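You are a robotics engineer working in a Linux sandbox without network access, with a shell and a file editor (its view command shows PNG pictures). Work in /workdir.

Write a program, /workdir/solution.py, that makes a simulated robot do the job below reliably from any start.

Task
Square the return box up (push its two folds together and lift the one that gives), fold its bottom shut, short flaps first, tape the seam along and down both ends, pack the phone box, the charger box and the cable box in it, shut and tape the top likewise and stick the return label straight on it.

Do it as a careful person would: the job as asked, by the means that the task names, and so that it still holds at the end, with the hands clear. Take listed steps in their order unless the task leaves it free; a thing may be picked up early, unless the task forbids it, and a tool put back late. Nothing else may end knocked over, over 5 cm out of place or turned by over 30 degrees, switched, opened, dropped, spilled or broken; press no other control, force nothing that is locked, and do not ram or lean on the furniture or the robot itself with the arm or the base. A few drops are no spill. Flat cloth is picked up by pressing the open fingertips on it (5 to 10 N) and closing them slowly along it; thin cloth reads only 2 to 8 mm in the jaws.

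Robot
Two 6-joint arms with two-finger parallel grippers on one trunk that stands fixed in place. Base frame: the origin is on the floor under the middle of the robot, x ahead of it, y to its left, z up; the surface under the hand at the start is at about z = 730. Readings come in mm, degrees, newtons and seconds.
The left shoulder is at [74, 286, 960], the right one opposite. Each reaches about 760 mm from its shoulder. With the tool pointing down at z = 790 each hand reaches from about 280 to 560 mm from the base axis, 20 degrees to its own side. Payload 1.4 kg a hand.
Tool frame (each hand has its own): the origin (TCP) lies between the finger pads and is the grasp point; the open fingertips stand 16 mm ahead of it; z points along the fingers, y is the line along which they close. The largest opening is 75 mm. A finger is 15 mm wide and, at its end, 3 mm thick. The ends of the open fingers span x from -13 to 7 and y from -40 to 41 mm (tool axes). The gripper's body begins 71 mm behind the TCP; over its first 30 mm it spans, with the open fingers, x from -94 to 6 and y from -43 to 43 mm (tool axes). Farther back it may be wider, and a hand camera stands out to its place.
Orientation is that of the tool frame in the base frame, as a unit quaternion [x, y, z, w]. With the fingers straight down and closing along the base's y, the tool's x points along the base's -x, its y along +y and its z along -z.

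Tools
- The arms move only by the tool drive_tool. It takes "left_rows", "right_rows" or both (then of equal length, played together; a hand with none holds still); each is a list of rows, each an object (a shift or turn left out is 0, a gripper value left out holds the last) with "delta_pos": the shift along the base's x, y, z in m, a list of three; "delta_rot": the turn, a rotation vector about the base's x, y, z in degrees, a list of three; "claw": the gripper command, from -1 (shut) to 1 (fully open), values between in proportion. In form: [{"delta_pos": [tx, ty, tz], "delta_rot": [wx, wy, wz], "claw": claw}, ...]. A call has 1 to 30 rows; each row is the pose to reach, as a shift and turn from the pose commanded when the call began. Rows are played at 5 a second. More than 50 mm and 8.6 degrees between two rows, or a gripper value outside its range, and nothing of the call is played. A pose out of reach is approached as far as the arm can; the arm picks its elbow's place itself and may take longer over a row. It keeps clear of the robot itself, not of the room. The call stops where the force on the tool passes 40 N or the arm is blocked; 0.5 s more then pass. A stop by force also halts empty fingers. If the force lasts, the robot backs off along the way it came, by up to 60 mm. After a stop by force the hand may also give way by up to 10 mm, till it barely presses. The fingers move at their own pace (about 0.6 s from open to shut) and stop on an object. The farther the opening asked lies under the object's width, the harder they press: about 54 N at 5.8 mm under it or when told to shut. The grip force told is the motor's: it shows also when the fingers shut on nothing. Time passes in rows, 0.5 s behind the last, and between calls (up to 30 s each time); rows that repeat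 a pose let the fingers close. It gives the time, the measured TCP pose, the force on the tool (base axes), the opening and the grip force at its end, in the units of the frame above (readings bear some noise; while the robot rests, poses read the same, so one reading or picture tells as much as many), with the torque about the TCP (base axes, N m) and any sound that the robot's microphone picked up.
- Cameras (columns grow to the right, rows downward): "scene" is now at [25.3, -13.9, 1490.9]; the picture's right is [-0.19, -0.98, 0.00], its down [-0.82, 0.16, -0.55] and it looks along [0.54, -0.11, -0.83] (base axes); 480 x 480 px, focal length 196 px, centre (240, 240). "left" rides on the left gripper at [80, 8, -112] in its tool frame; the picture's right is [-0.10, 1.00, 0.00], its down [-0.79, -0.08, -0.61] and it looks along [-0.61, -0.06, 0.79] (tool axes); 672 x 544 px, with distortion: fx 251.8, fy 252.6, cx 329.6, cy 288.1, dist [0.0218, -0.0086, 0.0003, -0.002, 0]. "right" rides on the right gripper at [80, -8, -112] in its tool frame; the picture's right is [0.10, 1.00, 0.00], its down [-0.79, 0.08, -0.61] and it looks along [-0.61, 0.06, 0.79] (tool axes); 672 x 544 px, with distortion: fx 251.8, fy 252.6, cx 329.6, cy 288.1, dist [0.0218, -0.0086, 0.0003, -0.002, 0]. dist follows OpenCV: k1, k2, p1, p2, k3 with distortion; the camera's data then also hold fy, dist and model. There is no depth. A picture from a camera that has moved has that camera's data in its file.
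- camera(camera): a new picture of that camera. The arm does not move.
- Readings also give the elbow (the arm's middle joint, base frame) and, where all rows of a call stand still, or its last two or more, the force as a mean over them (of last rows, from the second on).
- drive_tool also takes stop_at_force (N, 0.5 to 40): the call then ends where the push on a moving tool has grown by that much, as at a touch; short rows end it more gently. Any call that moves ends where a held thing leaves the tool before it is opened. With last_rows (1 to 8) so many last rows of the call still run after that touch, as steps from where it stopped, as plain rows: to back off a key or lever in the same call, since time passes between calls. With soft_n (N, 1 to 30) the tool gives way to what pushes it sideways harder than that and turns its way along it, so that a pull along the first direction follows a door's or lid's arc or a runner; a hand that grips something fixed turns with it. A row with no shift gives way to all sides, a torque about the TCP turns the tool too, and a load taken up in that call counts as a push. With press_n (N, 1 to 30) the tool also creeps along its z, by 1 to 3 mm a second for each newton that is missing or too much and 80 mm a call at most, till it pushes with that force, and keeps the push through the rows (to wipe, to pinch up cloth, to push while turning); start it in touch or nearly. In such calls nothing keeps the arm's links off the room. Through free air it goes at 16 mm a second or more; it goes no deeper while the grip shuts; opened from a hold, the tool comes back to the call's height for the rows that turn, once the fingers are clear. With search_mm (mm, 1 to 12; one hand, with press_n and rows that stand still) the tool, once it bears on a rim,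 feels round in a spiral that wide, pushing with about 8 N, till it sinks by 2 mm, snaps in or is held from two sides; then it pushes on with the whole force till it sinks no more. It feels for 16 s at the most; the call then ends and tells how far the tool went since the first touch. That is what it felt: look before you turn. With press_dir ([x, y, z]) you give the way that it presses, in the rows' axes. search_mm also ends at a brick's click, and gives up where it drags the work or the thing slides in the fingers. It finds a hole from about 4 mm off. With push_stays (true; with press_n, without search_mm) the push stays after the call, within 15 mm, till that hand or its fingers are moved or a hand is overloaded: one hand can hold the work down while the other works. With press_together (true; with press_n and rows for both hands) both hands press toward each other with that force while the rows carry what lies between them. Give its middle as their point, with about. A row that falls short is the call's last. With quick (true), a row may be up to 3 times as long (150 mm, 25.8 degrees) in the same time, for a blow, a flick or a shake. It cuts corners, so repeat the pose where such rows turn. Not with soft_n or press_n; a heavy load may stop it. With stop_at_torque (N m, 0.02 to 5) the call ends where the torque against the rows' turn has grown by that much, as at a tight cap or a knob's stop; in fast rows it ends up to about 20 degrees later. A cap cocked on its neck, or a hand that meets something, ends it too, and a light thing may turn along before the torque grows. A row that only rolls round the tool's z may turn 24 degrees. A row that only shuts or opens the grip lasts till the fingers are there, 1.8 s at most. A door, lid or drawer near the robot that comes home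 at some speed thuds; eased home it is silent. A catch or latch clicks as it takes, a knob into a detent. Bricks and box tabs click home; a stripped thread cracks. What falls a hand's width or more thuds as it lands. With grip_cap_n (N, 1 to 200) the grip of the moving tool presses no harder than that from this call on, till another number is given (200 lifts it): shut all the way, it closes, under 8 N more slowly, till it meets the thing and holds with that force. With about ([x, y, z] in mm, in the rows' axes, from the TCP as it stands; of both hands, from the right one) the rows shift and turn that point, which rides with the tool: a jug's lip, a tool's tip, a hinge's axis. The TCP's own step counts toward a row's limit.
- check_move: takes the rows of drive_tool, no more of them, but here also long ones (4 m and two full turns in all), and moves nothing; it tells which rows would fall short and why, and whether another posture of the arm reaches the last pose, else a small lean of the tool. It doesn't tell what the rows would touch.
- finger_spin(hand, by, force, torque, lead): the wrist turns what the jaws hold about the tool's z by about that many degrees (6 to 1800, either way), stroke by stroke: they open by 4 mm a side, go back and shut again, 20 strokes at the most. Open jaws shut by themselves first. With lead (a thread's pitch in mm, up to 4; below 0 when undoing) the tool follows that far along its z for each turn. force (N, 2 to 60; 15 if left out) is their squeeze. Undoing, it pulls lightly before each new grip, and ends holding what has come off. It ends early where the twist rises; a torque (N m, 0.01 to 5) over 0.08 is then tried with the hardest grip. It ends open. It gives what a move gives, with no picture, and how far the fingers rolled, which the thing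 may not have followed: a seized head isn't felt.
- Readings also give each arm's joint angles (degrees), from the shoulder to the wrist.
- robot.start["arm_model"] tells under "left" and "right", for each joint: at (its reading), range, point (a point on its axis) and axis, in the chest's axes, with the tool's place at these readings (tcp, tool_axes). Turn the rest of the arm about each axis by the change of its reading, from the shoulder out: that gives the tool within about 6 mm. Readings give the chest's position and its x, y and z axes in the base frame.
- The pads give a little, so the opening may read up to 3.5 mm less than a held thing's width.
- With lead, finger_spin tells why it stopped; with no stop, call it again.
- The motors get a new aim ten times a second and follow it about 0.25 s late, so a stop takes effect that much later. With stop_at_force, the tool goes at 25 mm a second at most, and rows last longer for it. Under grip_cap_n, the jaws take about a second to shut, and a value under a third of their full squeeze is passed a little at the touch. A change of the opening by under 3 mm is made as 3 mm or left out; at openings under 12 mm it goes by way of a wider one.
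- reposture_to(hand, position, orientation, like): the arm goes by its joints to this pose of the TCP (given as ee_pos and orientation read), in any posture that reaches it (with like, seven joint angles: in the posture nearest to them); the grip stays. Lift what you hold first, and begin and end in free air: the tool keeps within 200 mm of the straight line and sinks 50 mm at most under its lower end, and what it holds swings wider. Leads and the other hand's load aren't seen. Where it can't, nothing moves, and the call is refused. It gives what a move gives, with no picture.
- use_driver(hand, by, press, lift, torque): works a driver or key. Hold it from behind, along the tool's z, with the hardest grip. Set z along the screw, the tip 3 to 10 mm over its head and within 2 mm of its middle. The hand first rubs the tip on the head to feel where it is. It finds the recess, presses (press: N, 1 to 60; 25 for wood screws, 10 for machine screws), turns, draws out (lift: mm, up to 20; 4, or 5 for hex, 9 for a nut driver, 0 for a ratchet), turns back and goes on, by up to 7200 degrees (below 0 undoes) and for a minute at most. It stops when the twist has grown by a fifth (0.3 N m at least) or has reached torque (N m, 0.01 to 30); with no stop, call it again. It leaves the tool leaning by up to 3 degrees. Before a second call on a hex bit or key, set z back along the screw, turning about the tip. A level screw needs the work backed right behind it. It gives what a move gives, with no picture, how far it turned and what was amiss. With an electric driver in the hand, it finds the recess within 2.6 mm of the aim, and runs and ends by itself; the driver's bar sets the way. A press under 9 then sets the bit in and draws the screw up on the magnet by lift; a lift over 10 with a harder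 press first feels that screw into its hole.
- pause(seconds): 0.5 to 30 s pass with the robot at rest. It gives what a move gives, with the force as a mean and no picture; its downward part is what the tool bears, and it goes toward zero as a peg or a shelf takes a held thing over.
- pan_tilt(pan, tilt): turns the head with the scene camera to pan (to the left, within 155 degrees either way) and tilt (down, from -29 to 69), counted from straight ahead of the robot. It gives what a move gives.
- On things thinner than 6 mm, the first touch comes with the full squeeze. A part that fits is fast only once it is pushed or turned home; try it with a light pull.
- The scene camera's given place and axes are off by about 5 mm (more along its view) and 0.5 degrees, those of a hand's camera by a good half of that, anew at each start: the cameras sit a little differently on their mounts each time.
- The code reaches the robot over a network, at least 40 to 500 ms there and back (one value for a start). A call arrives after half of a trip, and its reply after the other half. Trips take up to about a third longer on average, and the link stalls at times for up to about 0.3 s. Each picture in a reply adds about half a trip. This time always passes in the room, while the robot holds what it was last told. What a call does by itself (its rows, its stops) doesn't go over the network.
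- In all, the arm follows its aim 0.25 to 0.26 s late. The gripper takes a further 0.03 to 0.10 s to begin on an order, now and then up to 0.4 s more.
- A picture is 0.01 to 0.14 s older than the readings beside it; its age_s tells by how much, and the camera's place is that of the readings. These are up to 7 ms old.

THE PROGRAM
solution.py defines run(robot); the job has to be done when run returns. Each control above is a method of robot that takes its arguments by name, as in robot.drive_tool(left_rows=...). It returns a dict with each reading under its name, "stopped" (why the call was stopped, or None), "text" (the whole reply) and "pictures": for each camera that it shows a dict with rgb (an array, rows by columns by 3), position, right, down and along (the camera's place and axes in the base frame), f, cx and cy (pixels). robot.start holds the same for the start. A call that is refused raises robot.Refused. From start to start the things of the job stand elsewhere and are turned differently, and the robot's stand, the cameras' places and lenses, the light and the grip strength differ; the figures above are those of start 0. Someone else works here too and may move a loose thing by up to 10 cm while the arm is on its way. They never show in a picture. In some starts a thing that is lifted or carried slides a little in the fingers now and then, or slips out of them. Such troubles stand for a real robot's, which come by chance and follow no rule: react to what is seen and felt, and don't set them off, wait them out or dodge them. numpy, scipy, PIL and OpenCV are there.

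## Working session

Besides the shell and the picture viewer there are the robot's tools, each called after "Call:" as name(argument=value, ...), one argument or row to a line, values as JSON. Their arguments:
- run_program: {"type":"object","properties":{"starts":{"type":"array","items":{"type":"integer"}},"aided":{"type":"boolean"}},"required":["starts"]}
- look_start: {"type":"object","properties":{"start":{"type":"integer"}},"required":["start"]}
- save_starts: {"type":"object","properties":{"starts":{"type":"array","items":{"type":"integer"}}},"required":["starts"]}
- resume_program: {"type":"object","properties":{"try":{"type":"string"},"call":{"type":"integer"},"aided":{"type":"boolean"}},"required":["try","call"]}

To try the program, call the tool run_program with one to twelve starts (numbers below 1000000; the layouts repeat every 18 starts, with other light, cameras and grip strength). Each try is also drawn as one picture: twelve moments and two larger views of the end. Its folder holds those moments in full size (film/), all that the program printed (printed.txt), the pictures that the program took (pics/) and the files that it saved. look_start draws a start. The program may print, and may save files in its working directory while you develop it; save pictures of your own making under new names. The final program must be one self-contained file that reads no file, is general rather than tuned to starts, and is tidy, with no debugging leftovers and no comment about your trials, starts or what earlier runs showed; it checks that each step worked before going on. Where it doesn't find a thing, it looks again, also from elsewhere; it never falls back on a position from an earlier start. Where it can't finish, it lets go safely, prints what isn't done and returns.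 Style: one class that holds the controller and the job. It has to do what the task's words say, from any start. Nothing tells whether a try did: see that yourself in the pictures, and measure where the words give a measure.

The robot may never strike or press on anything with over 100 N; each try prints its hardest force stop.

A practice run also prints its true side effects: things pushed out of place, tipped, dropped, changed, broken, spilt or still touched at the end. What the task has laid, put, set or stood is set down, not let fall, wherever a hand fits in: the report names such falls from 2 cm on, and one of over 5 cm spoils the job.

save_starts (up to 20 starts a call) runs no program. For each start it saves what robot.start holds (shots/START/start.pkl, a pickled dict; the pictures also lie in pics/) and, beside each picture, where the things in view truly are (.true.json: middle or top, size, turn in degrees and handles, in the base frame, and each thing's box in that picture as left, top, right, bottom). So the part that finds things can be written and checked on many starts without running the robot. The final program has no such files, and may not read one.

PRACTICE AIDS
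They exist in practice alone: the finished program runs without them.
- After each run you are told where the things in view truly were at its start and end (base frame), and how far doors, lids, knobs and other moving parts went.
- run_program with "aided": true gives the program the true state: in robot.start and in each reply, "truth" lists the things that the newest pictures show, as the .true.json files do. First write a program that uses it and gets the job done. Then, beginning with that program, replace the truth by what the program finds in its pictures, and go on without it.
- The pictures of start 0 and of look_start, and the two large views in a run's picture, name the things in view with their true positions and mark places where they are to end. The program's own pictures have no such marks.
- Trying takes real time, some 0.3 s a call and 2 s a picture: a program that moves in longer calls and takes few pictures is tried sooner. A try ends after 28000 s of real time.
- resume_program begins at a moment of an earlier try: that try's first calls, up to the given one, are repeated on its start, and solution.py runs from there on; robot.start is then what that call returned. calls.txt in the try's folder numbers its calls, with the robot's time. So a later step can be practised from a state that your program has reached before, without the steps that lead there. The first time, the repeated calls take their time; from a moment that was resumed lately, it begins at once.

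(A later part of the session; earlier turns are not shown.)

Call:
run_program(
  starts=[1056,1057,1058,1059,1060,1061,1062,1063,1064,1065,1066,1072],
)

```text
start 1056: the program ran to its end; ended at 1499 s after 771 calls; force stops 0; side effects: none; picture: runs/129_start1056/film.png
truly, at the start (base frame, mm): return box middle [530.0, -245.0, 732.0], turned -103.0 degrees; phone box middle [406.0, 109.0, 745.0], turned 163.0 degrees; return box inside top [492.0, -236.0, 803.0], turned -103.0 degrees; charger box middle [324.0, -121.0, 747.0], turned 32.0 degrees; cable box middle [449.0, -18.0, 743.0], turned 35.0 degrees; return label middle [642.0, 12.0, 805.0], turned -65.0 degrees; return box back bottom flap middle [420.0, -363.0, 741.0], turned to 0.0 degrees (shut 90.0, open 0.0); return box front bottom flap middle [451.0, -227.0, 732.0], turned to 0.0 degrees (shut 90.0, open 0.0); return box left bottom flap middle [460.0, -203.0, 738.0], turned to 0.0 degrees (shut 90.0, open 0.0); return box back wall middle [499.0, -381.0, 741.0], turned to 178.0 degrees (shut 90.0, open 0.0); return box left wall middle [536.0, -220.0, 738.0], turned to 2.0 degrees (shut 90.0, open 0.0); return box back top flap middle [579.0, -399.0, 741.0], turned to 0.0 degrees (shut 90.0, open 0.0); return box left top flap middle [611.0, -237.0, 738.0], turned to 0.0 degrees (shut 90.0, open 0.0); return box front top flap middle [610.0, -263.0, 732.0], turned to 0.0 degrees (shut 90.0, open 0.0)
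truly, at the end (base frame, mm): return box middle [548.0, -246.0, 777.0], turned -48.0 degrees; return label middle [517.0, -280.0, 825.0], turned -138.0 degrees; return box back top flap middle [469.0, -319.0, 823.0], turned to 90.1 degrees (shut 90.0, open 0.0); return box back wall middle [443.0, -343.0, 777.0], turned to 90.2 degrees (shut 90.0, open 0.0); return box right top flap middle [537.0, -339.0, 819.0], turned to 89.7 degrees (shut 90.0, open 0.0); return box left top flap middle [454.0, -249.0, 819.0], turned to 89.7 degrees (shut 90.0, open 0.0); return box front top flap middle [522.0, -270.0, 823.0], turned to 90.1 degrees (shut 90.0, open 0.0); return box right wall middle [561.0, -366.0, 777.0], turned to 89.8 degrees (shut 90.0, open 0.0); red tape gun middle [541.0, -626.0, 759.0], turned 9.0 degrees; return box left wall middle [430.0, -223.0, 777.0], turned to 89.8 degrees (shut 90.0, open 0.0)
truly, parts that move: return box back bottom flap turns from 90 (shut) to 0 (open) degrees: 0 at the start, -28.5 to 90.3 on the way, 90 at the end; return box front bottom flap turns from 90 (shut) to 0 (open) degrees: 0 at the start, -0.7 to 90.3 on the way, 90 at the end; return box left bottom flap turns from 90 (shut) to 0 (open) degrees: 0 at the start, 0 to 116.8 on the way, 89.7 at the end; return box back wall turns from 90 (shut) to 0 (open) degrees: 178 at the start, 45 to 178 on the way, 90.2 at the end; return box left wall turns from 90 (shut) to 0 (open) degrees: 2 at the start, 2 to 135 on the way, 89.8 at the end; return box back top flap turns from 90 (shut) to 0 (open) degrees: 0 at the start, -10.8 to 90.3 on the way, 90.1 at the end; return box left top flap turns from 90 (shut) to 0 (open) degrees: 0 at the start, 0 to 103.3 on the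 way, 89.7 at the end; return box front top flap turns from 90 (shut) to 0 (open) degrees: 0 at the start, -21.9 to 90.2 on the way, 90.1 at the end
Could not pack the phone box at try 1: the phone has tipped over.
Could not pack the charger box at try 1: stopped in row 4 (left hand): the held thing left the tool; the commanded pose is now the measured one.
Could not tape the top at try 1: stopped in row 12 (left hand): the arm was blocked (hand on something outside); the commanded pose is now the measured one.
The box is folded, packed, taped and labelled.

start 1057: the program ran to its end; ended at 1252 s after 677 calls; force stops 0; side effects: none; picture: runs/129_start1057/film.png
truly, at the start (base frame, mm): phone box middle [330.0, 81.0, 745.0], turned 86.0 degrees; return box inside top [404.0, -192.0, 803.0], turned -116.0 degrees; charger box middle [511.0, 97.0, 747.0], turned 78.0 degrees; cable box middle [626.0, 123.0, 743.0], turned 175.0 degrees; return label middle [676.0, 16.0, 805.0], turned -96.0 degrees; return box front bottom flap middle [367.0, -173.0, 732.0], turned to 0.0 degrees (shut 90.0, open 0.0); return box left bottom flap middle [381.0, -153.0, 738.0], turned to 0.0 degrees (shut 90.0, open 0.0); return box back bottom flap middle [305.0, -299.0, 741.0], turned to 0.0 degrees (shut 90.0, open 0.0); return box left wall middle [451.0, -187.0, 738.0], turned to 2.0 degrees (shut 90.0, open 0.0); return box back wall middle [377.0, -335.0, 741.0], turned to 178.0 degrees (shut 90.0, open 0.0); return box left top flap middle [520.0, -221.0, 738.0], turned to 0.0 degrees (shut 90.0, open 0.0); return box front top flap middle [512.0, -245.0, 732.0], turned to 0.0 degrees (shut 90.0, open 0.0); return box back top flap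 middle [450.0, -371.0, 741.0], turned to 0.0 degrees (shut 90.0, open 0.0); red tape gun middle [467.0, -580.0, 759.0], turned -14.0 degrees; box leaflet middle [770.0, -379.0, 863.0], turned -90.0 degrees
truly, at the end (base frame, mm): return box middle [488.0, -97.0, 777.0], turned -48.0 degrees; return label middle [456.0, -138.0, 825.0], turned -139.0 degrees; red tape gun middle [466.0, -585.0, 759.0], turned -13.0 degrees
truly, parts that move: return box front bottom flap turns from 90 (shut) to 0 (open) degrees: 0 at the start, -0.8 to 90.3 on the way, 90 at the end; return box left bottom flap turns from 90 (shut) to 0 (open) degrees: 0 at the start, 0 to 116.8 on the way, 89.7 at the end; return box back bottom flap turns from 90 (shut) to 0 (open) degrees: 0 at the start, -27.9 to 90.3 on the way, 90 at the end; return box left wall turns from 90 (shut) to 0 (open) degrees: 2 at the start, 2 to 135 on the way, 89.8 at the end; return box back wall turns from 90 (shut) to 0 (open) degrees: 178 at the start, 45 to 178 on the way, 90.2 at the end; return box left top flap turns from 90 (shut) to 0 (open) degrees: 0 at the start, 0 to 103.4 on the way, 89.7 at the end; return box front top flap turns from 90 (shut) to 0 (open) degrees: 0 at the start, -19.7 to 90.1 on the way, 90 at the end; return box back top flap turns from 90 (shut) to 0 (open) degrees: 0 at the start, -11 to 90.2 on the way, 90 at the end
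Could not pack the charger box at try 1: the fingers missed the charger.
The box is folded, packed, taped and labelled.

start 1058: the program ran to its end; ended at 1304 s after 663 calls; force stops 0; side effects: none; picture: runs/129_start1058/film.png
truly, at the start (base frame, mm): return box middle [478.0, -205.0, 732.0], turned -77.0 degrees; phone box middle [526.0, 166.0, 745.0], turned 179.0 degrees; return box inside top [440.0, -214.0, 803.0], turned -77.0 degrees; charger box middle [485.0, 54.0, 747.0], turned 13.0 degrees; cable box middle [318.0, -13.0, 743.0], turned -121.0 degrees; return label middle [625.0, -10.0, 805.0], turned -90.0 degrees; return box front bottom flap middle [399.0, -223.0, 732.0], turned to 0.0 degrees (shut 90.0, open 0.0); return box left bottom flap middle [397.0, -198.0, 738.0], turned to 0.0 degrees (shut 90.0, open 0.0); return box back bottom flap middle [430.0, -360.0, 741.0], turned to 0.0 degrees (shut 90.0, open 0.0); return box left wall middle [473.0, -181.0, 738.0], turned to 2.0 degrees (shut 90.0, open 0.0); return box back wall middle [509.0, -342.0, 741.0], turned to 178.0 degrees (shut 90.0, open 0.0); return box left top flap middle [548.0, -163.0, 738.0], turned to 0.0 degrees (shut 90.0, open 0.0); return box front top flap middle [557.0, -187.0, 732.0], turned to 0.0 degrees (shut 90.0, open 0.0); return box back top flap middle [589.0, -324.0, 741.0], turned to 0.0 degrees (shut 90.0, open 0.0); red tape gun middle [508.0, -627.0, 759.0], turned 20.0 degrees; label feeder middle [651.0, -10.0, 767.0], turned -90.0 degrees
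truly, at the end (base frame, mm): return box middle [469.0, -184.0, 777.0], turned -48.0 degrees; return label middle [435.0, -222.0, 825.0], turned -138.0 degrees; return box back top flap middle [389.0, -257.0, 823.0], turned to 90.0 degrees (shut 90.0, open 0.0); return box back wall middle [362.0, -281.0, 777.0], turned to 90.2 degrees (shut 90.0, open 0.0); red tape gun middle [505.0, -633.0, 759.0], turned 20.0 degrees; return box front top flap middle [442.0, -208.0, 823.0], turned to 90.0 degrees (shut 90.0, open 0.0); return box left top flap middle [374.0, -187.0, 819.0], turned to 89.7 degrees (shut 90.0, open 0.0)
truly, parts that move: return box front bottom flap turns from 90 (shut) to 0 (open) degrees: 0 at the start, -0.7 to 90.3 on the way, 90.1 at the end; return box left bottom flap turns from 90 (shut) to 0 (open) degrees: 0 at the start, 0 to 116.9 on the way, 89.7 at the end; return box back bottom flap turns from 90 (shut) to 0 (open) degrees: 0 at the start, -27.8 to 90.3 on the way, 90 at the end; return box left wall turns from 90 (shut) to 0 (open) degrees: 2 at the start, 2 to 135 on the way, 89.8 at the end; return box back wall turns from 90 (shut) to 0 (open) degrees: 178 at the start, 45 to 178 on the way, 90.2 at the end; return box left top flap turns from 90 (shut) to 0 (open) degrees: 0 at the start, 0 to 103.3 on the way, 89.7 at the end; return box front top flap turns from 90 (shut) to 0 (open) degrees: 0 at the start, -21.2 to 90.1 on the way, 90 at the end; return box back top flap turns from 90 (shut) to 0 (open) degrees: 0 at the start, -10.6 to 90.3 on the way, 90 at the end
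The box is folded, packed, taped and labelled.

start 1059: the program ran to its end; ended at 1543 s after 693 calls; force stops 0; side effects: none; picture: runs/129_start1059/film.png
truly, at the start (base frame, mm): phone box middle [358.0, 136.0, 745.0], turned 39.0 degrees; return box inside top [514.0, -229.0, 803.0], turned -172.0 degrees; charger box middle [371.0, -51.0, 747.0], turned -147.0 degrees; cable box middle [502.0, -25.0, 743.0], turned -99.0 degrees; return label middle [607.0, 43.0, 805.0], turned -82.0 degrees; return box back wall middle [381.0, -287.0, 741.0], turned to 178.0 degrees (shut 90.0, open 0.0); return box right wall middle [356.0, -290.0, 734.0], turned to 2.0 degrees (shut 90.0, open 0.0); return box right bottom flap middle [345.0, -213.0, 734.0], turned to -0.0 degrees (shut 90.0, open 0.0); return box back bottom flap middle [370.0, -206.0, 741.0], turned to 0.0 degrees (shut 90.0, open 0.0); return box right top flap middle [366.0, -367.0, 734.0], turned to -0.0 degrees (shut 90.0, open 0.0); return box back top flap middle [392.0, -367.0, 741.0], turned to 0.0 degrees (shut 90.0, open 0.0); label feeder middle [633.0, 46.0, 767.0], turned -82.0 degrees; return box front bottom flap middle [508.0, -187.0, 732.0], turned to 0.0 degrees (shut 90.0, open 0.0); return box left wall middle [544.0, -264.0, 738.0], turned to 2.0 degrees (shut 90.0, open 0.0); return box left bottom flap middle [534.0, -188.0, 738.0], turned to 0.0 degrees (shut 90.0, open 0.0); return box front top flap middle [531.0, -348.0, 732.0], turned to 0.0 degrees (shut 90.0, open 0.0)
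truly, at the end (base frame, mm): return box middle [488.0, -165.0, 777.0], turned -48.0 degrees; return label middle [454.0, -202.0, 825.0], turned -139.0 degrees; red tape gun middle [499.0, -599.0, 759.0], turned 36.0 degrees; return box back top flap middle [407.0, -237.0, 823.0], turned to 89.9 degrees (shut 90.0, open 0.0); return box right top flap middle [475.0, -258.0, 819.0], turned to 89.7 degrees (shut 90.0, open 0.0); return box back wall middle [381.0, -261.0, 777.0], turned to 90.2 degrees (shut 90.0, open 0.0); return box right wall middle [499.0, -285.0, 777.0], turned to 89.8 degrees (shut 90.0, open 0.0)
truly, parts that move: return box back wall turns from 90 (shut) to 0 (open) degrees: 178 at the start, 45 to 178 on the way, 90.2 at the end; return box right wall turns from 90 (shut) to 0 (open) degrees: 2 at the start, 2 to 135 on the way, 89.8 at the end; return box right bottom flap turns from 90 (shut) to 0 (open) degrees: -0 at the start, -0 to 107.4 on the way, 89.7 at the end; return box back bottom flap turns from 90 (shut) to 0 (open) degrees: 0 at the start, -28.1 to 90 on the way, 90 at the end; return box right top flap turns from 90 (shut) to 0 (open) degrees: -0 at the start, -0.1 to 104.9 on the way, 89.7 at the end; return box back top flap turns from 90 (shut) to 0 (open) degrees: 0 at the start, -10.5 to 90.2 on the way, 89.9 at the end; return box front bottom flap turns from 90 (shut) to 0 (open) degrees: 0 at the start, -1 to 90.3 on the way, 89.9 at the end; return box left wall turns from 90 (shut) to 0 (open) degrees: 2 at the start, 2 to 135 on the way, 89.8 at the end
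The box is folded, packed, taped and labelled.

start 1060: the program ran to its end; ended at 1226 s after 635 calls; force stops 0; side effects: none; picture: runs/129_start1060/film.png
truly, at the start (base frame, mm): return box middle [408.0, -171.0, 732.0], turned -113.0 degrees; phone box middle [578.0, 235.0, 745.0], turned 169.0 degrees; return box inside top [372.0, -155.0, 803.0], turned -113.0 degrees; charger box middle [325.0, 37.0, 747.0], turned 95.0 degrees; cable box middle [493.0, 99.0, 743.0], turned -61.0 degrees; return label middle [649.0, 60.0, 805.0], turned -87.0 degrees; return box back bottom flap middle [278.0, -267.0, 741.0], turned to 0.0 degrees (shut 90.0, open 0.0); return box back wall middle [353.0, -299.0, 741.0], turned to 178.0 degrees (shut 90.0, open 0.0); return box front bottom flap middle [334.0, -139.0, 732.0], turned to 0.0 degrees (shut 90.0, open 0.0); return box left bottom flap middle [347.0, -117.0, 738.0], turned to 0.0 degrees (shut 90.0, open 0.0); return box left wall middle [418.0, -148.0, 738.0], turned to 2.0 degrees (shut 90.0, open 0.0); return box back top flap middle [428.0, -331.0, 741.0], turned to 0.0 degrees (shut 90.0, open 0.0); return box front top flap middle [483.0, -203.0, 732.0], turned to 0.0 degrees (shut 90.0, open 0.0); return box left top flap middle [489.0, -178.0, 738.0], turned to 0.0 degrees (shut 90.0, open 0.0); red tape gun middle [514.0, -455.0, 759.0], turned 24.0 degrees
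truly, at the end (base frame, mm): return box middle [485.0, -97.0, 777.0], turned -47.0 degrees; return label middle [453.0, -135.0, 825.0], turned -138.0 degrees; red tape gun middle [513.0, -456.0, 759.0], turned 24.0 degrees; return box back top flap middle [406.0, -171.0, 823.0], turned to 90.0 degrees (shut 90.0, open 0.0)
truly, parts that move: return box back bottom flap turns from 90 (shut) to 0 (open) degrees: 0 at the start, -27.1 to 90.1 on the way, 90 at the end; return box back wall turns from 90 (shut) to 0 (open) degrees: 178 at the start, 45 to 178 on the way, 90.2 at the end; return box front bottom flap turns from 90 (shut) to 0 (open) degrees: 0 at the start, -0.9 to 90.3 on the way, 90 at the end; return box left bottom flap turns from 90 (shut) to 0 (open) degrees: 0 at the start, 0 to 116.7 on the way, 89.7 at the end; return box left wall turns from 90 (shut) to 0 (open) degrees: 2 at the start, 2 to 135 on the way, 89.8 at the end; return box back top flap turns from 90 (shut) to 0 (open) degrees: 0 at the start, -10.3 to 90.3 on the way, 90 at the end; return box front top flap turns from 90 (shut) to 0 (open) degrees: 0 at the start, -23.2 to 90.1 on the way, 90 at the end; return box left top flap turns from 90 (shut) to 0 (open) degrees: 0 at the start, -0.2 to 103.3 on the way, 89.7 at the end
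The box is folded, packed, taped and labelled.

start 1061: the program ran to its end; ended at 1337 s after 683 calls; force stops 0; side effects: none; picture: runs/129_start1061/film.png
truly, at the start (base frame, mm): return box middle [497.0, -252.0, 732.0], turned -138.0 degrees; phone box middle [686.0, 121.0, 745.0], turned 141.0 degrees; return box inside top [470.0, -223.0, 803.0], turned -138.0 degrees; charger box middle [473.0, 154.0, 747.0], turned -66.0 degrees; cable box middle [412.0, -73.0, 743.0], turned -89.0 degrees; return label middle [660.0, -27.0, 805.0], turned -92.0 degrees; return box back bottom flap middle [339.0, -287.0, 741.0], turned to 0.0 degrees (shut 90.0, open 0.0); return box back wall middle [393.0, -347.0, 741.0], turned to 178.0 degrees (shut 90.0, open 0.0); return box front bottom flap middle [442.0, -192.0, 732.0], turned to 0.0 degrees (shut 90.0, open 0.0); return box left bottom flap middle [463.0, -178.0, 738.0], turned to 0.0 degrees (shut 90.0, open 0.0); return box left wall middle [515.0, -235.0, 738.0], turned to 2.0 degrees (shut 90.0, open 0.0); return box back top flap middle [448.0, -407.0, 741.0], turned to 0.0 degrees (shut 90.0, open 0.0); return box front top flap middle [552.0, -312.0, 732.0], turned to 0.0 degrees (shut 90.0, open 0.0); return box left top flap middle [567.0, -293.0, 738.0], turned to 0.0 degrees (shut 90.0, open 0.0); red tape gun middle [429.0, -562.0, 759.0], turned -5.0 degrees
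truly, at the end (base frame, mm): return box middle [485.0, -203.0, 777.0], turned -48.0 degrees; return label middle [452.0, -243.0, 825.0], turned -138.0 degrees; red tape gun middle [428.0, -567.0, 759.0], turned -5.0 degrees; return box back top flap middle [405.0, -276.0, 823.0], turned to 90.0 degrees (shut 90.0, open 0.0); return box right top flap middle [472.0, -297.0, 819.0], turned to 89.7 degrees (shut 90.0, open 0.0); return box back wall middle [378.0, -300.0, 777.0], turned to 90.2 degrees (shut 90.0, open 0.0); return box right wall middle [496.0, -324.0, 777.0], turned to 89.8 degrees (shut 90.0, open 0.0); return box front top flap middle [458.0, -227.0, 823.0], turned to 90.0 degrees (shut 90.0, open 0.0); return box left top flap middle [390.0, -206.0, 819.0], turned to 89.7 degrees (shut 90.0, open 0.0)
truly, parts that move: return box back bottom flap turns from 90 (shut) to 0 (open) degrees: 0 at the start, -28.2 to 90.2 on the way, 90 at the end; return box back wall turns from 90 (shut) to 0 (open) degrees: 178 at the start, 45 to 178 on the way, 90.2 at the end; return box front bottom flap turns from 90 (shut) to 0 (open) degrees: 0 at the start, -0.7 to 90.3 on the way, 90 at the end; return box left bottom flap turns from 90 (shut) to 0 (open) degrees: 0 at the start, 0 to 116.7 on the way, 89.7 at the end; return box left wall turns from 90 (shut) to 0 (open) degrees: 2 at the start, 2 to 135 on the way, 89.8 at the end; return box back top flap turns from 90 (shut) to 0 (open) degrees: 0 at the start, -10.3 to 90.1 on the way, 90 at the end; return box front top flap turns from 90 (shut) to 0 (open) degrees: 0 at the start, -20.5 to 90 on the way, 90 at the end; return box left top flap turns from 90 (shut) to 0 (open) degrees: 0 at the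 start, 0 to 103.3 on the way, 89.7 at the end
The box is folded, packed, taped and labelled.

start 1062: the program ran to its end; ended at 1527 s after 843 calls; force stops 1, the hardest at 40 N; side effects: none; picture: runs/129_start1062/film.png
truly, at the start (base frame, mm): phone box middle [428.0, 156.0, 745.0], turned 108.0 degrees; return box inside top [496.0, -292.0, 803.0], turned -90.0 degrees; charger box middle [393.0, -133.0, 747.0], turned 3.0 degrees; cable box middle [475.0, 35.0, 743.0], turned -9.0 degrees; return label middle [695.0, -27.0, 805.0], turned -95.0 degrees; return box left bottom flap middle [459.0, -267.0, 738.0], turned to 0.0 degrees (shut 90.0, open 0.0); return box front bottom flap middle [455.0, -292.0, 732.0], turned to 0.0 degrees (shut 90.0, open 0.0); return box back bottom flap middle [454.0, -432.0, 741.0], turned to 0.0 degrees (shut 90.0, open 0.0); return box left wall middle [536.0, -267.0, 738.0], turned to 2.0 degrees (shut 90.0, open 0.0); return box right bottom flap middle [458.0, -457.0, 734.0], turned to -0.0 degrees (shut 90.0, open 0.0); return box back wall middle [535.0, -432.0, 741.0], turned to 178.0 degrees (shut 90.0, open 0.0); return box left top flap middle [613.0, -267.0, 738.0], turned to 0.0 degrees (shut 90.0, open 0.0); return box front top flap middle [617.0, -292.0, 732.0], turned to 0.0 degrees (shut 90.0, open 0.0); return box back top flap middle [617.0, -432.0, 741.0], turned to 0.0 degrees (shut 90.0, open 0.0); red tape gun middle [519.0, -645.0, 759.0], turned 6.0 degrees
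truly, at the end (base frame, mm): return box middle [484.0, -97.0, 778.0], turned -48.0 degrees; return label middle [451.0, -131.0, 825.0], turned -139.0 degrees; red tape gun middle [519.0, -647.0, 759.0], turned 7.0 degrees
truly, parts that move: return box left bottom flap turns from 90 (shut) to 0 (open) degrees: 0 at the start, 0 to 117.1 on the way, 89.6 at the end; return box front bottom flap turns from 90 (shut) to 0 (open) degrees: 0 at the start, -0.7 to 90.3 on the way, 89.9 at the end; return box back bottom flap turns from 90 (shut) to 0 (open) degrees: 0 at the start, -28.3 to 90.3 on the way, 90 at the end; return box left wall turns from 90 (shut) to 0 (open) degrees: 2 at the start, 2 to 135 on the way, 89.7 at the end; return box right bottom flap turns from 90 (shut) to 0 (open) degrees: -0 at the start, -0 to 107.9 on the way, 89.6 at the end; return box back wall turns from 90 (shut) to 0 (open) degrees: 178 at the start, 45 to 178 on the way, 90.3 at the end; return box left top flap turns from 90 (shut) to 0 (open) degrees: 0 at the start, -0.9 to 103.4 on the way, 89.7 at the end; return box front top flap turns from 90 (shut) to 0 (open) degrees: 0 at the start, -2.1 to 90 on the way, 89.9 at the end
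Could not stand the box upright at try 1: stopped in row 16 (right hand): the force on the tool passed its limit at 40 N (the readings are from after the stop); the commanded pose is now the measured one.
Could not pack the charger box at try 1: the fingers missed the charger.
The box is folded, packed, taped and labelled.

start 1063: the program ran to its end; ended at 1427 s after 680 calls; force stops 0; side effects: none; picture: runs/129_start1063/film.png
truly, at the start (base frame, mm): return box middle [358.0, -168.0, 732.0], turned -122.0 degrees; phone box middle [478.0, 89.0, 745.0], turned -159.0 degrees; return box inside top [325.0, -147.0, 803.0], turned -122.0 degrees; charger box middle [328.0, 98.0, 747.0], turned -152.0 degrees; cable box middle [525.0, 236.0, 743.0], turned -3.0 degrees; return label middle [622.0, 25.0, 805.0], turned -89.0 degrees; return box left bottom flap middle [306.0, -106.0, 738.0], turned to 0.0 degrees (shut 90.0, open 0.0); return box left wall middle [371.0, -147.0, 738.0], turned to 2.0 degrees (shut 90.0, open 0.0); return box front bottom flap middle [289.0, -125.0, 732.0], turned to 0.0 degrees (shut 90.0, open 0.0); return box left top flap middle [437.0, -188.0, 738.0], turned to 0.0 degrees (shut 90.0, open 0.0); return box back bottom flap middle [215.0, -243.0, 741.0], turned to 0.0 degrees (shut 90.0, open 0.0); return box front top flap middle [427.0, -211.0, 732.0], turned to 0.0 degrees (shut 90.0, open 0.0); return box back wall middle [283.0, -286.0, 741.0], turned to 178.0 degrees (shut 90.0, open 0.0); return box back top flap middle [352.0, -330.0, 741.0], turned to 0.0 degrees (shut 90.0, open 0.0); label feeder middle [648.0, 26.0, 767.0], turned -89.0 degrees
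truly, at the end (base frame, mm): return box middle [486.0, -165.0, 777.0], turned -48.0 degrees; return label middle [457.0, -203.0, 825.0], turned -139.0 degrees; red tape gun middle [463.0, -556.0, 759.0], turned -8.0 degrees; return box back top flap middle [405.0, -237.0, 823.0], turned to 90.0 degrees (shut 90.0, open 0.0); return box back wall middle [379.0, -261.0, 777.0], turned to 90.2 degrees (shut 90.0, open 0.0); return box front top flap middle [459.0, -189.0, 823.0], turned to 90.0 degrees (shut 90.0, open 0.0); return box left top flap middle [392.0, -167.0, 819.0], turned to 89.7 degrees (shut 90.0, open 0.0)
truly, parts that move: return box left bottom flap turns from 90 (shut) to 0 (open) degrees: 0 at the start, 0 to 117.6 on the way, 89.7 at the end; return box left wall turns from 90 (shut) to 0 (open) degrees: 2 at the start, 2 to 135 on the way, 89.8 at the end; return box front bottom flap turns from 90 (shut) to 0 (open) degrees: 0 at the start, -0.5 to 90.3 on the way, 90 at the end; return box left top flap turns from 90 (shut) to 0 (open) degrees: 0 at the start, 0 to 103.3 on the way, 89.7 at the end; return box back bottom flap turns from 90 (shut) to 0 (open) degrees: 0 at the start, -27 to 90.3 on the way, 90 at the end; return box front top flap turns from 90 (shut) to 0 (open) degrees: 0 at the start, -22.9 to 90.2 on the way, 90 at the end; return box back wall turns from 90 (shut) to 0 (open) degrees: 178 at the start, 45 to 178 on the way, 90.2 at the end; return box back top flap turns from 90 (shut) to 0 (open) degrees: 0 at the start, -10.9 to 90.2 on the way, 90 at the end
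Could not pack the phone box at try 1: stopped in row 4 (left hand): the held thing left the tool; the commanded pose is now the measured one.
Could not tape the top at try 1: stopped in row 10 (right hand): the arm was blocked; the commanded pose is now the measured one.
The box is folded, packed, taped and labelled.

start 1064: the program ran to its end; ended at 1547 s after 791 calls; force stops 0; side effects: none; picture: runs/129_start1064/film.png
truly, at the start (base frame, mm): return box middle [369.0, -13.0, 732.0], turned -125.0 degrees; phone box middle [421.0, 278.0, 745.0], turned -112.0 degrees; return box inside top [337.0, 10.0, 803.0], turned -125.0 degrees; charger box middle [587.0, -27.0, 747.0], turned -16.0 degrees; cable box middle [544.0, 250.0, 743.0], turned -77.0 degrees; return label middle [682.0, 88.0, 805.0], turned -92.0 degrees; return box back bottom flap middle [222.0, -80.0, 741.0], turned to 0.0 degrees (shut 90.0, open 0.0); return box back wall middle [288.0, -127.0, 741.0], turned to 178.0 degrees (shut 90.0, open 0.0); return box right bottom flap middle [211.0, -103.0, 734.0], turned to -0.0 degrees (shut 90.0, open 0.0); return box front bottom flap middle [303.0, 34.0, 732.0], turned to 0.0 degrees (shut 90.0, open 0.0); return box left bottom flap middle [320.0, 53.0, 738.0], turned to 0.0 degrees (shut 90.0, open 0.0); return box left wall middle [384.0, 8.0, 738.0], turned to 2.0 degrees (shut 90.0, open 0.0); return box back top flap middle [355.0, -174.0, 741.0], turned to 0.0 degrees (shut 90.0, open 0.0); return box front top flap middle [436.0, -59.0, 732.0], turned to 0.0 degrees (shut 90.0, open 0.0); return box left top flap middle [447.0, -37.0, 738.0], turned to 0.0 degrees (shut 90.0, open 0.0)
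truly, at the end (base frame, mm): return box middle [487.0, -102.0, 777.0], turned -48.0 degrees; return label middle [454.0, -137.0, 825.0], turned -140.0 degrees; red tape gun middle [537.0, -514.0, 759.0], turned 34.0 degrees; return box back top flap middle [406.0, -174.0, 823.0], turned to 90.0 degrees (shut 90.0, open 0.0)
truly, parts that move: return box back bottom flap turns from 90 (shut) to 0 (open) degrees: 0 at the start, -28.5 to 90.2 on the way, 90 at the end; return box back wall turns from 90 (shut) to 0 (open) degrees: 178 at the start, 45 to 178 on the way, 90.2 at the end; return box right bottom flap turns from 90 (shut) to 0 (open) degrees: -0 at the start, -0 to 115.3 on the way, 89.7 at the end; return box front bottom flap turns from 90 (shut) to 0 (open) degrees: 0 at the start, -0.7 to 90.3 on the way, 90 at the end; return box left bottom flap turns from 90 (shut) to 0 (open) degrees: 0 at the start, 0 to 116.6 on the way, 89.7 at the end; return box left wall turns from 90 (shut) to 0 (open) degrees: 2 at the start, 2 to 135 on the way, 89.8 at the end; return box back top flap turns from 90 (shut) to 0 (open) degrees: 0 at the start, -10.5 to 90.2 on the way, 90 at the end; return box front top flap turns from 90 (shut) to 0 (open) degrees: 0 at the start, -22.5 to 90.2 on the way, 90.1 at the end
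Could not pack the cable box at try 1: the cable sits askew in the fingers.
Could not pack the cable box at try 2: the cable sits askew in the fingers.
Could not tape the top at try 1: stopped in row 1 (right hand): the held thing left the tool; the commanded pose is now the measured one.
Could not tape the top at try 2: the gun is not where it should be.
Could not tape the top at try 3: the gun is not where it should be.
Could not tape the top at try 4: the gun is not where it should be.
The box is folded, packed, taped and labelled.

start 1065: the program ran to its end; ended at 1336 s after 644 calls; force stops 0; side effects: none; picture: runs/129_start1065/film.png
truly, at the start (base frame, mm): phone box middle [564.0, 112.0, 745.0], turned -26.0 degrees; return box inside top [482.0, -200.0, 803.0], turned -119.0 degrees; charger box middle [406.0, -47.0, 747.0], turned -159.0 degrees; cable box middle [563.0, -55.0, 743.0], turned -8.0 degrees; return label middle [701.0, -34.0, 805.0], turned -94.0 degrees; return box back bottom flap middle [379.0, -303.0, 741.0], turned to 0.0 degrees (shut 90.0, open 0.0); return box right bottom flap middle [370.0, -327.0, 734.0], turned to -0.0 degrees (shut 90.0, open 0.0); return box back wall middle [450.0, -342.0, 741.0], turned to 178.0 degrees (shut 90.0, open 0.0); return box front bottom flap middle [445.0, -180.0, 732.0], turned to 0.0 degrees (shut 90.0, open 0.0); return box left bottom flap middle [461.0, -160.0, 738.0], turned to 0.0 degrees (shut 90.0, open 0.0); return box left wall middle [529.0, -197.0, 738.0], turned to 2.0 degrees (shut 90.0, open 0.0); return box back top flap middle [522.0, -381.0, 741.0], turned to 0.0 degrees (shut 90.0, open 0.0); return box front top flap middle [588.0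, -258.0, 732.0], turned to 0.0 degrees (shut 90.0, open 0.0); return box left top flap middle [597.0, -234.0, 738.0], turned to 0.0 degrees (shut 90.0, open 0.0)
truly, at the end (base frame, mm): return box middle [482.0, -99.0, 777.0], turned -48.0 degrees; return label middle [450.0, -137.0, 825.0], turned -139.0 degrees; red tape gun middle [503.0, -588.0, 759.0], turned -13.0 degrees; return box back top flap middle [402.0, -171.0, 823.0], turned to 89.9 degrees (shut 90.0, open 0.0)
truly, parts that move: return box back bottom flap turns from 90 (shut) to 0 (open) degrees: 0 at the start, -28.8 to 90.3 on the way, 90 at the end; return box right bottom flap turns from 90 (shut) to 0 (open) degrees: -0 at the start, -0 to 113.6 on the way, 89.7 at the end; return box back wall turns from 90 (shut) to 0 (open) degrees: 178 at the start, 45 to 178 on the way, 90.2 at the end; return box front bottom flap turns from 90 (shut) to 0 (open) degrees: 0 at the start, -0.3 to 90.3 on the way, 90 at the end; return box left bottom flap turns from 90 (shut) to 0 (open) degrees: 0 at the start, 0 to 117.1 on the way, 89.7 at the end; return box left wall turns from 90 (shut) to 0 (open) degrees: 2 at the start, 2 to 135 on the way, 89.8 at the end; return box back top flap turns from 90 (shut) to 0 (open) degrees: 0 at the start, -10.4 to 90.1 on the way, 89.9 at the end; return box front top flap turns from 90 (shut) to 0 (open) degrees: 0 at the start, -24.2 to 89.9 on the way, 89.9 at the end
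The box is folded, packed, taped and labelled.

start 1066: the program ran to its end; ended at 1161 s after 629 calls; force stops 0; side effects: none; picture: runs/129_start1066/film.png
truly, at the start (base frame, mm): return box middle [341.0, -73.0, 732.0], turned -82.0 degrees; phone box middle [506.0, 110.0, 745.0], turned 86.0 degrees; return box inside top [302.0, -79.0, 803.0], turned -82.0 degrees; charger box middle [549.0, -111.0, 747.0], turned -92.0 degrees; cable box middle [376.0, 122.0, 743.0], turned -51.0 degrees; return label middle [632.0, 188.0, 805.0], turned -57.0 degrees; return box back wall middle [361.0, -211.0, 741.0], turned to 178.0 degrees (shut 90.0, open 0.0); return box back top flap middle [442.0, -200.0, 741.0], turned to 0.0 degrees (shut 90.0, open 0.0); return box back bottom flap middle [281.0, -223.0, 741.0], turned to 0.0 degrees (shut 90.0, open 0.0); return box left wall middle [337.0, -48.0, 738.0], turned to 2.0 degrees (shut 90.0, open 0.0); return box front top flap middle [421.0, -61.0, 732.0], turned to 0.0 degrees (shut 90.0, open 0.0); return box front bottom flap middle [260.0, -85.0, 732.0], turned to 0.0 degrees (shut 90.0, open 0.0); return box left top flap middle [414.0, -37.0, 738.0], turned to 0.0 degrees (shut 90.0, open 0.0); return box left bottom flap middle [261.0, -59.0, 738.0], turned to 0.0 degrees (shut 90.0, open 0.0); red tape gun middle [473.0, -407.0, 759.0], turned 5.0 degrees; box leaflet middle [768.0, -137.0, 863.0], turned -85.0 degrees
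truly, at the end (base frame, mm): return box middle [486.0, -100.0, 777.0], turned -47.0 degrees; return label middle [455.0, -142.0, 825.0], turned -138.0 degrees; red tape gun middle [467.0, -409.0, 759.0], turned 5.0 degrees; return box back top flap middle [407.0, -174.0, 823.0], turned to 89.9 degrees (shut 90.0, open 0.0)
truly, parts that move: return box back wall turns from 90 (shut) to 0 (open) degrees: 178 at the start, 45 to 178 on the way, 90.2 at the end; return box back top flap turns from 90 (shut) to 0 (open) degrees: 0 at the start, -10.5 to 90.2 on the way, 89.9 at the end; return box back bottom flap turns from 90 (shut) to 0 (open) degrees: 0 at the start, -28.1 to 90.3 on the way, 90 at the end; return box left wall turns from 90 (shut) to 0 (open) degrees: 2 at the start, 2 to 135 on the way, 89.8 at the end; return box front top flap turns from 90 (shut) to 0 (open) degrees: 0 at the start, -20.2 to 89.9 on the way, 89.9 at the end; return box front bottom flap turns from 90 (shut) to 0 (open) degrees: 0 at the start, -0.8 to 90.3 on the way, 90 at the end; return box left top flap turns from 90 (shut) to 0 (open) degrees: 0 at the start, 0 to 103.4 on the way, 89.7 at the end; return box left bottom flap turns from 90 (shut) to 0 (open) degrees: 0 at the start, 0 to 118 on the way, 89.7 at the end
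The box is folded, packed, taped and labelled.

start 1072: the program ran to its end; ended at 503 s after 265 calls; force stops 0; side effects: none; picture: runs/129_start1072/film.png
truly, at the start (base frame, mm): return box middle [386.0, -276.0, 732.0], turned -122.0 degrees; phone box middle [496.0, 140.0, 745.0], turned -58.0 degrees; return box inside top [352.0, -255.0, 803.0], turned -122.0 degrees; charger box middle [420.0, -50.0, 747.0], turned -134.0 degrees; cable box middle [717.0, 56.0, 743.0], turned 158.0 degrees; return label middle [626.0, -78.0, 805.0], turned -107.0 degrees; return box left bottom flap middle [333.0, -213.0, 738.0], turned to 0.0 degrees (shut 90.0, open 0.0); return box front bottom flap middle [317.0, -233.0, 732.0], turned to 0.0 degrees (shut 90.0, open 0.0); return box left wall middle [399.0, -254.0, 738.0], turned to 2.0 degrees (shut 90.0, open 0.0); return box back bottom flap middle [242.0, -351.0, 741.0], turned to 0.0 degrees (shut 90.0, open 0.0); return box back wall middle [311.0, -394.0, 741.0], turned to 178.0 degrees (shut 90.0, open 0.0); return box left top flap middle [465.0, -295.0, 738.0], turned to 0.0 degrees (shut 90.0, open 0.0); return box front top flap middle [455.0, -319.0, 732.0], turned to 0.0 degrees (shut 90.0, open 0.0); return box back top flap middle [380.0, -437.0, 741.0], turned to 0.0 degrees (shut 90.0, open 0.0); label feeder middle [651.0, -86.0, 767.0], turned -107.0 degrees
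truly, at the end (base frame, mm): return box middle [386.0, -276.0, 732.0], turned -122.0 degrees; phone box middle [329.0, 208.0, 745.0], turned 0.0 degrees; return box inside top [352.0, -255.0, 803.0], turned -122.0 degrees; charger box middle [461.0, 214.0, 747.0], turned 88.0 degrees; cable box middle [713.0, 62.0, 743.0], turned 158.0 degrees; return label middle [626.0, -78.0, 805.0], turned -107.0 degrees; return box back top flap middle [380.0, -437.0, 741.0], turned to 0.0 degrees (shut 90.0, open 0.0); return box back wall middle [311.0, -394.0, 741.0], turned to 178.0 degrees (shut 90.0, open 0.0); return box back bottom flap middle [242.0, -351.0, 741.0], turned to 0.0 degrees (shut 90.0, open 0.0); return box front top flap middle [455.0, -319.0, 732.0], turned to 0.0 degrees (shut 90.0, open 0.0); return box left top flap middle [465.0, -295.0, 738.0], turned to 0.0 degrees (shut 90.0, open 0.0)
truly, parts that move: return box left bottom flap turns from 90 (shut) to 0 (open) degrees: 0 at the start, 0 to 0 on the way, 0 at the end; return box front bottom flap turns from 90 (shut) to 0 (open) degrees: 0 at the start, 0 to 0 on the way, 0 at the end; return box left wall turns from 90 (shut) to 0 (open) degrees: 2 at the start, 2 to 2 on the way, 2 at the end; return box back bottom flap turns from 90 (shut) to 0 (open) degrees: 0 at the start, 0 to 0 on the way, 0 at the end; return box back wall turns from 90 (shut) to 0 (open) degrees: 178 at the start, 178 to 178 on the way, 178 at the end; return box left top flap turns from 90 (shut) to 0 (open) degrees: 0 at the start, 0 to 0 on the way, 0 at the end; return box front top flap turns from 90 (shut) to 0 (open) degrees: 0 at the start, 0 to 0 on the way, 0 at the end; return box back top flap turns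 from 90 (shut) to 0 (open) degrees: 0 at the start, 0 to 0 on the way, 0 at the end
Could not square the box up at try 1: the cable is out of reach.
Could not square the box up at try 2: stopped in row 4 (left hand): the arm was blocked (hand on something outside); the commanded pose is now the measured one.
Could not square the box up at try 3: the cable is out of reach.
Could not square the box up at try 4: stopped in row 4 (left hand): the arm was blocked (hand on something outside); the commanded pose is now the measured one.
Could not square the box up at try 5: stopped in row 4 (left hand): the arm was blocked (hand on something outside); the commanded pose is now the measured one.
Could not square the box up at try 6: the cable is out of reach.
Could not square the box up at try 7: the cable is out of reach.
Not done: square the box up; stand the box bottom up; fold the bottom shut; tape the bottom; turn the box over; stand the box upright; pack the phone box; pack the charger box; pack the cable box; fold the top shut; tape the top; take the label; lay the label on the box; press the label on straight.
```

```bash
cd /workdir; sed -n '/    def take(self/,/    def can_take/p' src/e_hand.py; sed -n '/    def look(self/,/^$/p' solution.py; sed -n '/    def leeway/,/^$/p' solution.py; sed -n '/    def travel/,/^$/p' solution.py; python3 -c "
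import pickle" ; grep -n "range" start0/../t/off.py | head -3
```

```text
    def take(self, name, choose):
        """Grip a thing with the hand and the grasp, in the thing's own axes, that choose() gives; give these two."""
        lie = self.lie[name]
        for _ in range(3):
            if self.lie[name] != lie:
                raise RuntimeError(f"the {name} has tipped over")
            hand, grasp = choose()
            self.travel(hand, above(on(self.things[name], grasp), HOVER))
            if self.look(name, [hand]) < 15 and self.can_take(hand, name, grasp, margin=1):
                break
        else:
            raise RuntimeError(f"the {name} does not stay in its place")
        spot = on(self.things[name], grasp)
        self.go(step=20, **{hand: [above(spot, 35), spot]})
        width, force, weight, centre = GRIPS[name]
        if abs(self.grip(hand, 0, force) - width) > 4:
            raise RuntimeError(f"the fingers missed the {name}")
        position, axes = pose_of(grasp)
        origin = -(position + self.miss(hand)[2] * Z) @ axes
        balls = balls_of(placed(shape(name, whole=True), origin, axes.T))
        self.held[hand] = SimpleNamespace(name=name, origin=origin, axes=axes.T, weight=weight, centre=origin + centre @ axes,
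                                          balls=balls, opening=grasp.opening, source=self.things[name])
        self.homes.setdefault(name, self.things[name])
        self.things[name] = np.zeros(6)
        return hand, grasp

    def holding(self, hand, state, height=TABLE):
        """The spot at which the held thing has this state."""
        origin, axes = self.in_hand(hand)
        return on(state, Spot(TCP, axes.T, origin), height)

    def lower(self, hand, state, height=TABLE, opening=None):
        """From above its place, set the held thing down and let go of it."""
        held, spot = self.held[hand], self.holding(hand, state, height)
        self.go(step=25, **{hand: above(spot, 20)})
        self.go(step=8, **{hand: above(spot, 2)})
        self.held[hand], self.things[held.name] = None, np.array(state[:3], float)
        self.go(rows=3, **{hand: spot})
        self.grip(hand, opening or held.opening)

    def carry(self, hand, state, rise):
        """Lift the held thing, bring it to another place on the table and leave it there."""
        self.shift(hand, rise * Z, step=15, rows=3)
        goal = above(self.holding(hand, state), rise)
        way = np.array([self.joints_at(hand, spot) for spot in line(self.aim[hand], goal, 20)])
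        if joint_room(way - self.offsets[hand]).min() > 3 and self.clearance(hand, way, self.balls(hand), self.obstacles()).min() > 12:
            self.go(**{hand: goal})
        else:
            self.travel(hand, goal)
        self.lower(hand, state)
        self.shift(hand, HOVER * Z)

    def can_take(self, hand, name, grasp, state=None, more=(), margin=5):
    def look(self, name, cameras=CAMERAS):
        """Find a thing again, where it should be or farther off; give how far that is from where it should be."""
        expected, lie, views = self.things[name], self.lie[name], [self.picture(camera) for camera in cameras]
        others = [] if name in self.carried() else [other for other in LIES.get(name, ()) if other != lie]
        fits = [(FITS - 0.12 * bool(lie), lie, expected)]
        for self.lie[name], reach, swing in [(lie, 24, 12)] + [(other, 130, 90) for other in (lie, *others)]:
            self.things[name] = expected.copy()
            fits.append((self.measure(name, views, reach, swing) - 0.04 * (self.lie[name] != lie), self.lie[name], self.things[name]))
            if fits[-1][0] > (0.85 if name in ITEMS or self.lie[name] else FITS):
                break
        _, self.lie[name], self.things[name] = max(fits, key=lambda fit: fit[0])
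        if self.things[name] is expected:
            raise RuntimeError(f"the {name} is not where it should be")
        return np.linalg.norm(self.things[name][:3] - expected[:3]) + 100 * (self.lie[name] != lie)

    def leeway(self, hand, spot):
        """How far from their ends the joints are with the tool at the spot."""
        return joint_room(self.joints_at(hand, spot) - self.offsets[hand])

    def travel(self, hand, spot, but=()):
        """Bring the hand to the spot through free air, round whatever is in the way."""
        if self.leeway(hand, spot) < 0:
            raise RuntimeError(f"the {hand} hand cannot reach its aim")
        opening = self.opening[hand] if spot.opening is None else spot.opening
        start, goal = self.joints_at(hand, self.aim[hand]), self.joints_at(hand, spot)
        way = self.route(hand, start, goal, self.balls(hand, max(opening, self.opening[hand])), self.obstacles(but))
        spots = []
        for a, b in zip(way, way[1:]):
            positions, axes = self.tool(hand, np.linspace(a, b, 9))
            count = 1 + int(max(np.linalg.norm(np.diff(positions, axis=0), axis=1).max() / 34,
                                np.linalg.norm(turn_of(axes[1:] @ axes[:-1].transpose(0, 2, 1)), axis=1).max() / 7) * 8)
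            spots += [Spot(*self.tool(hand, a + t * (b - a)), TCP) for t in np.r_[1:count + 1, count] / count]
        spots[-1] = spot
        self.go(step=48, turn=8.3, **{hand: spots})
```

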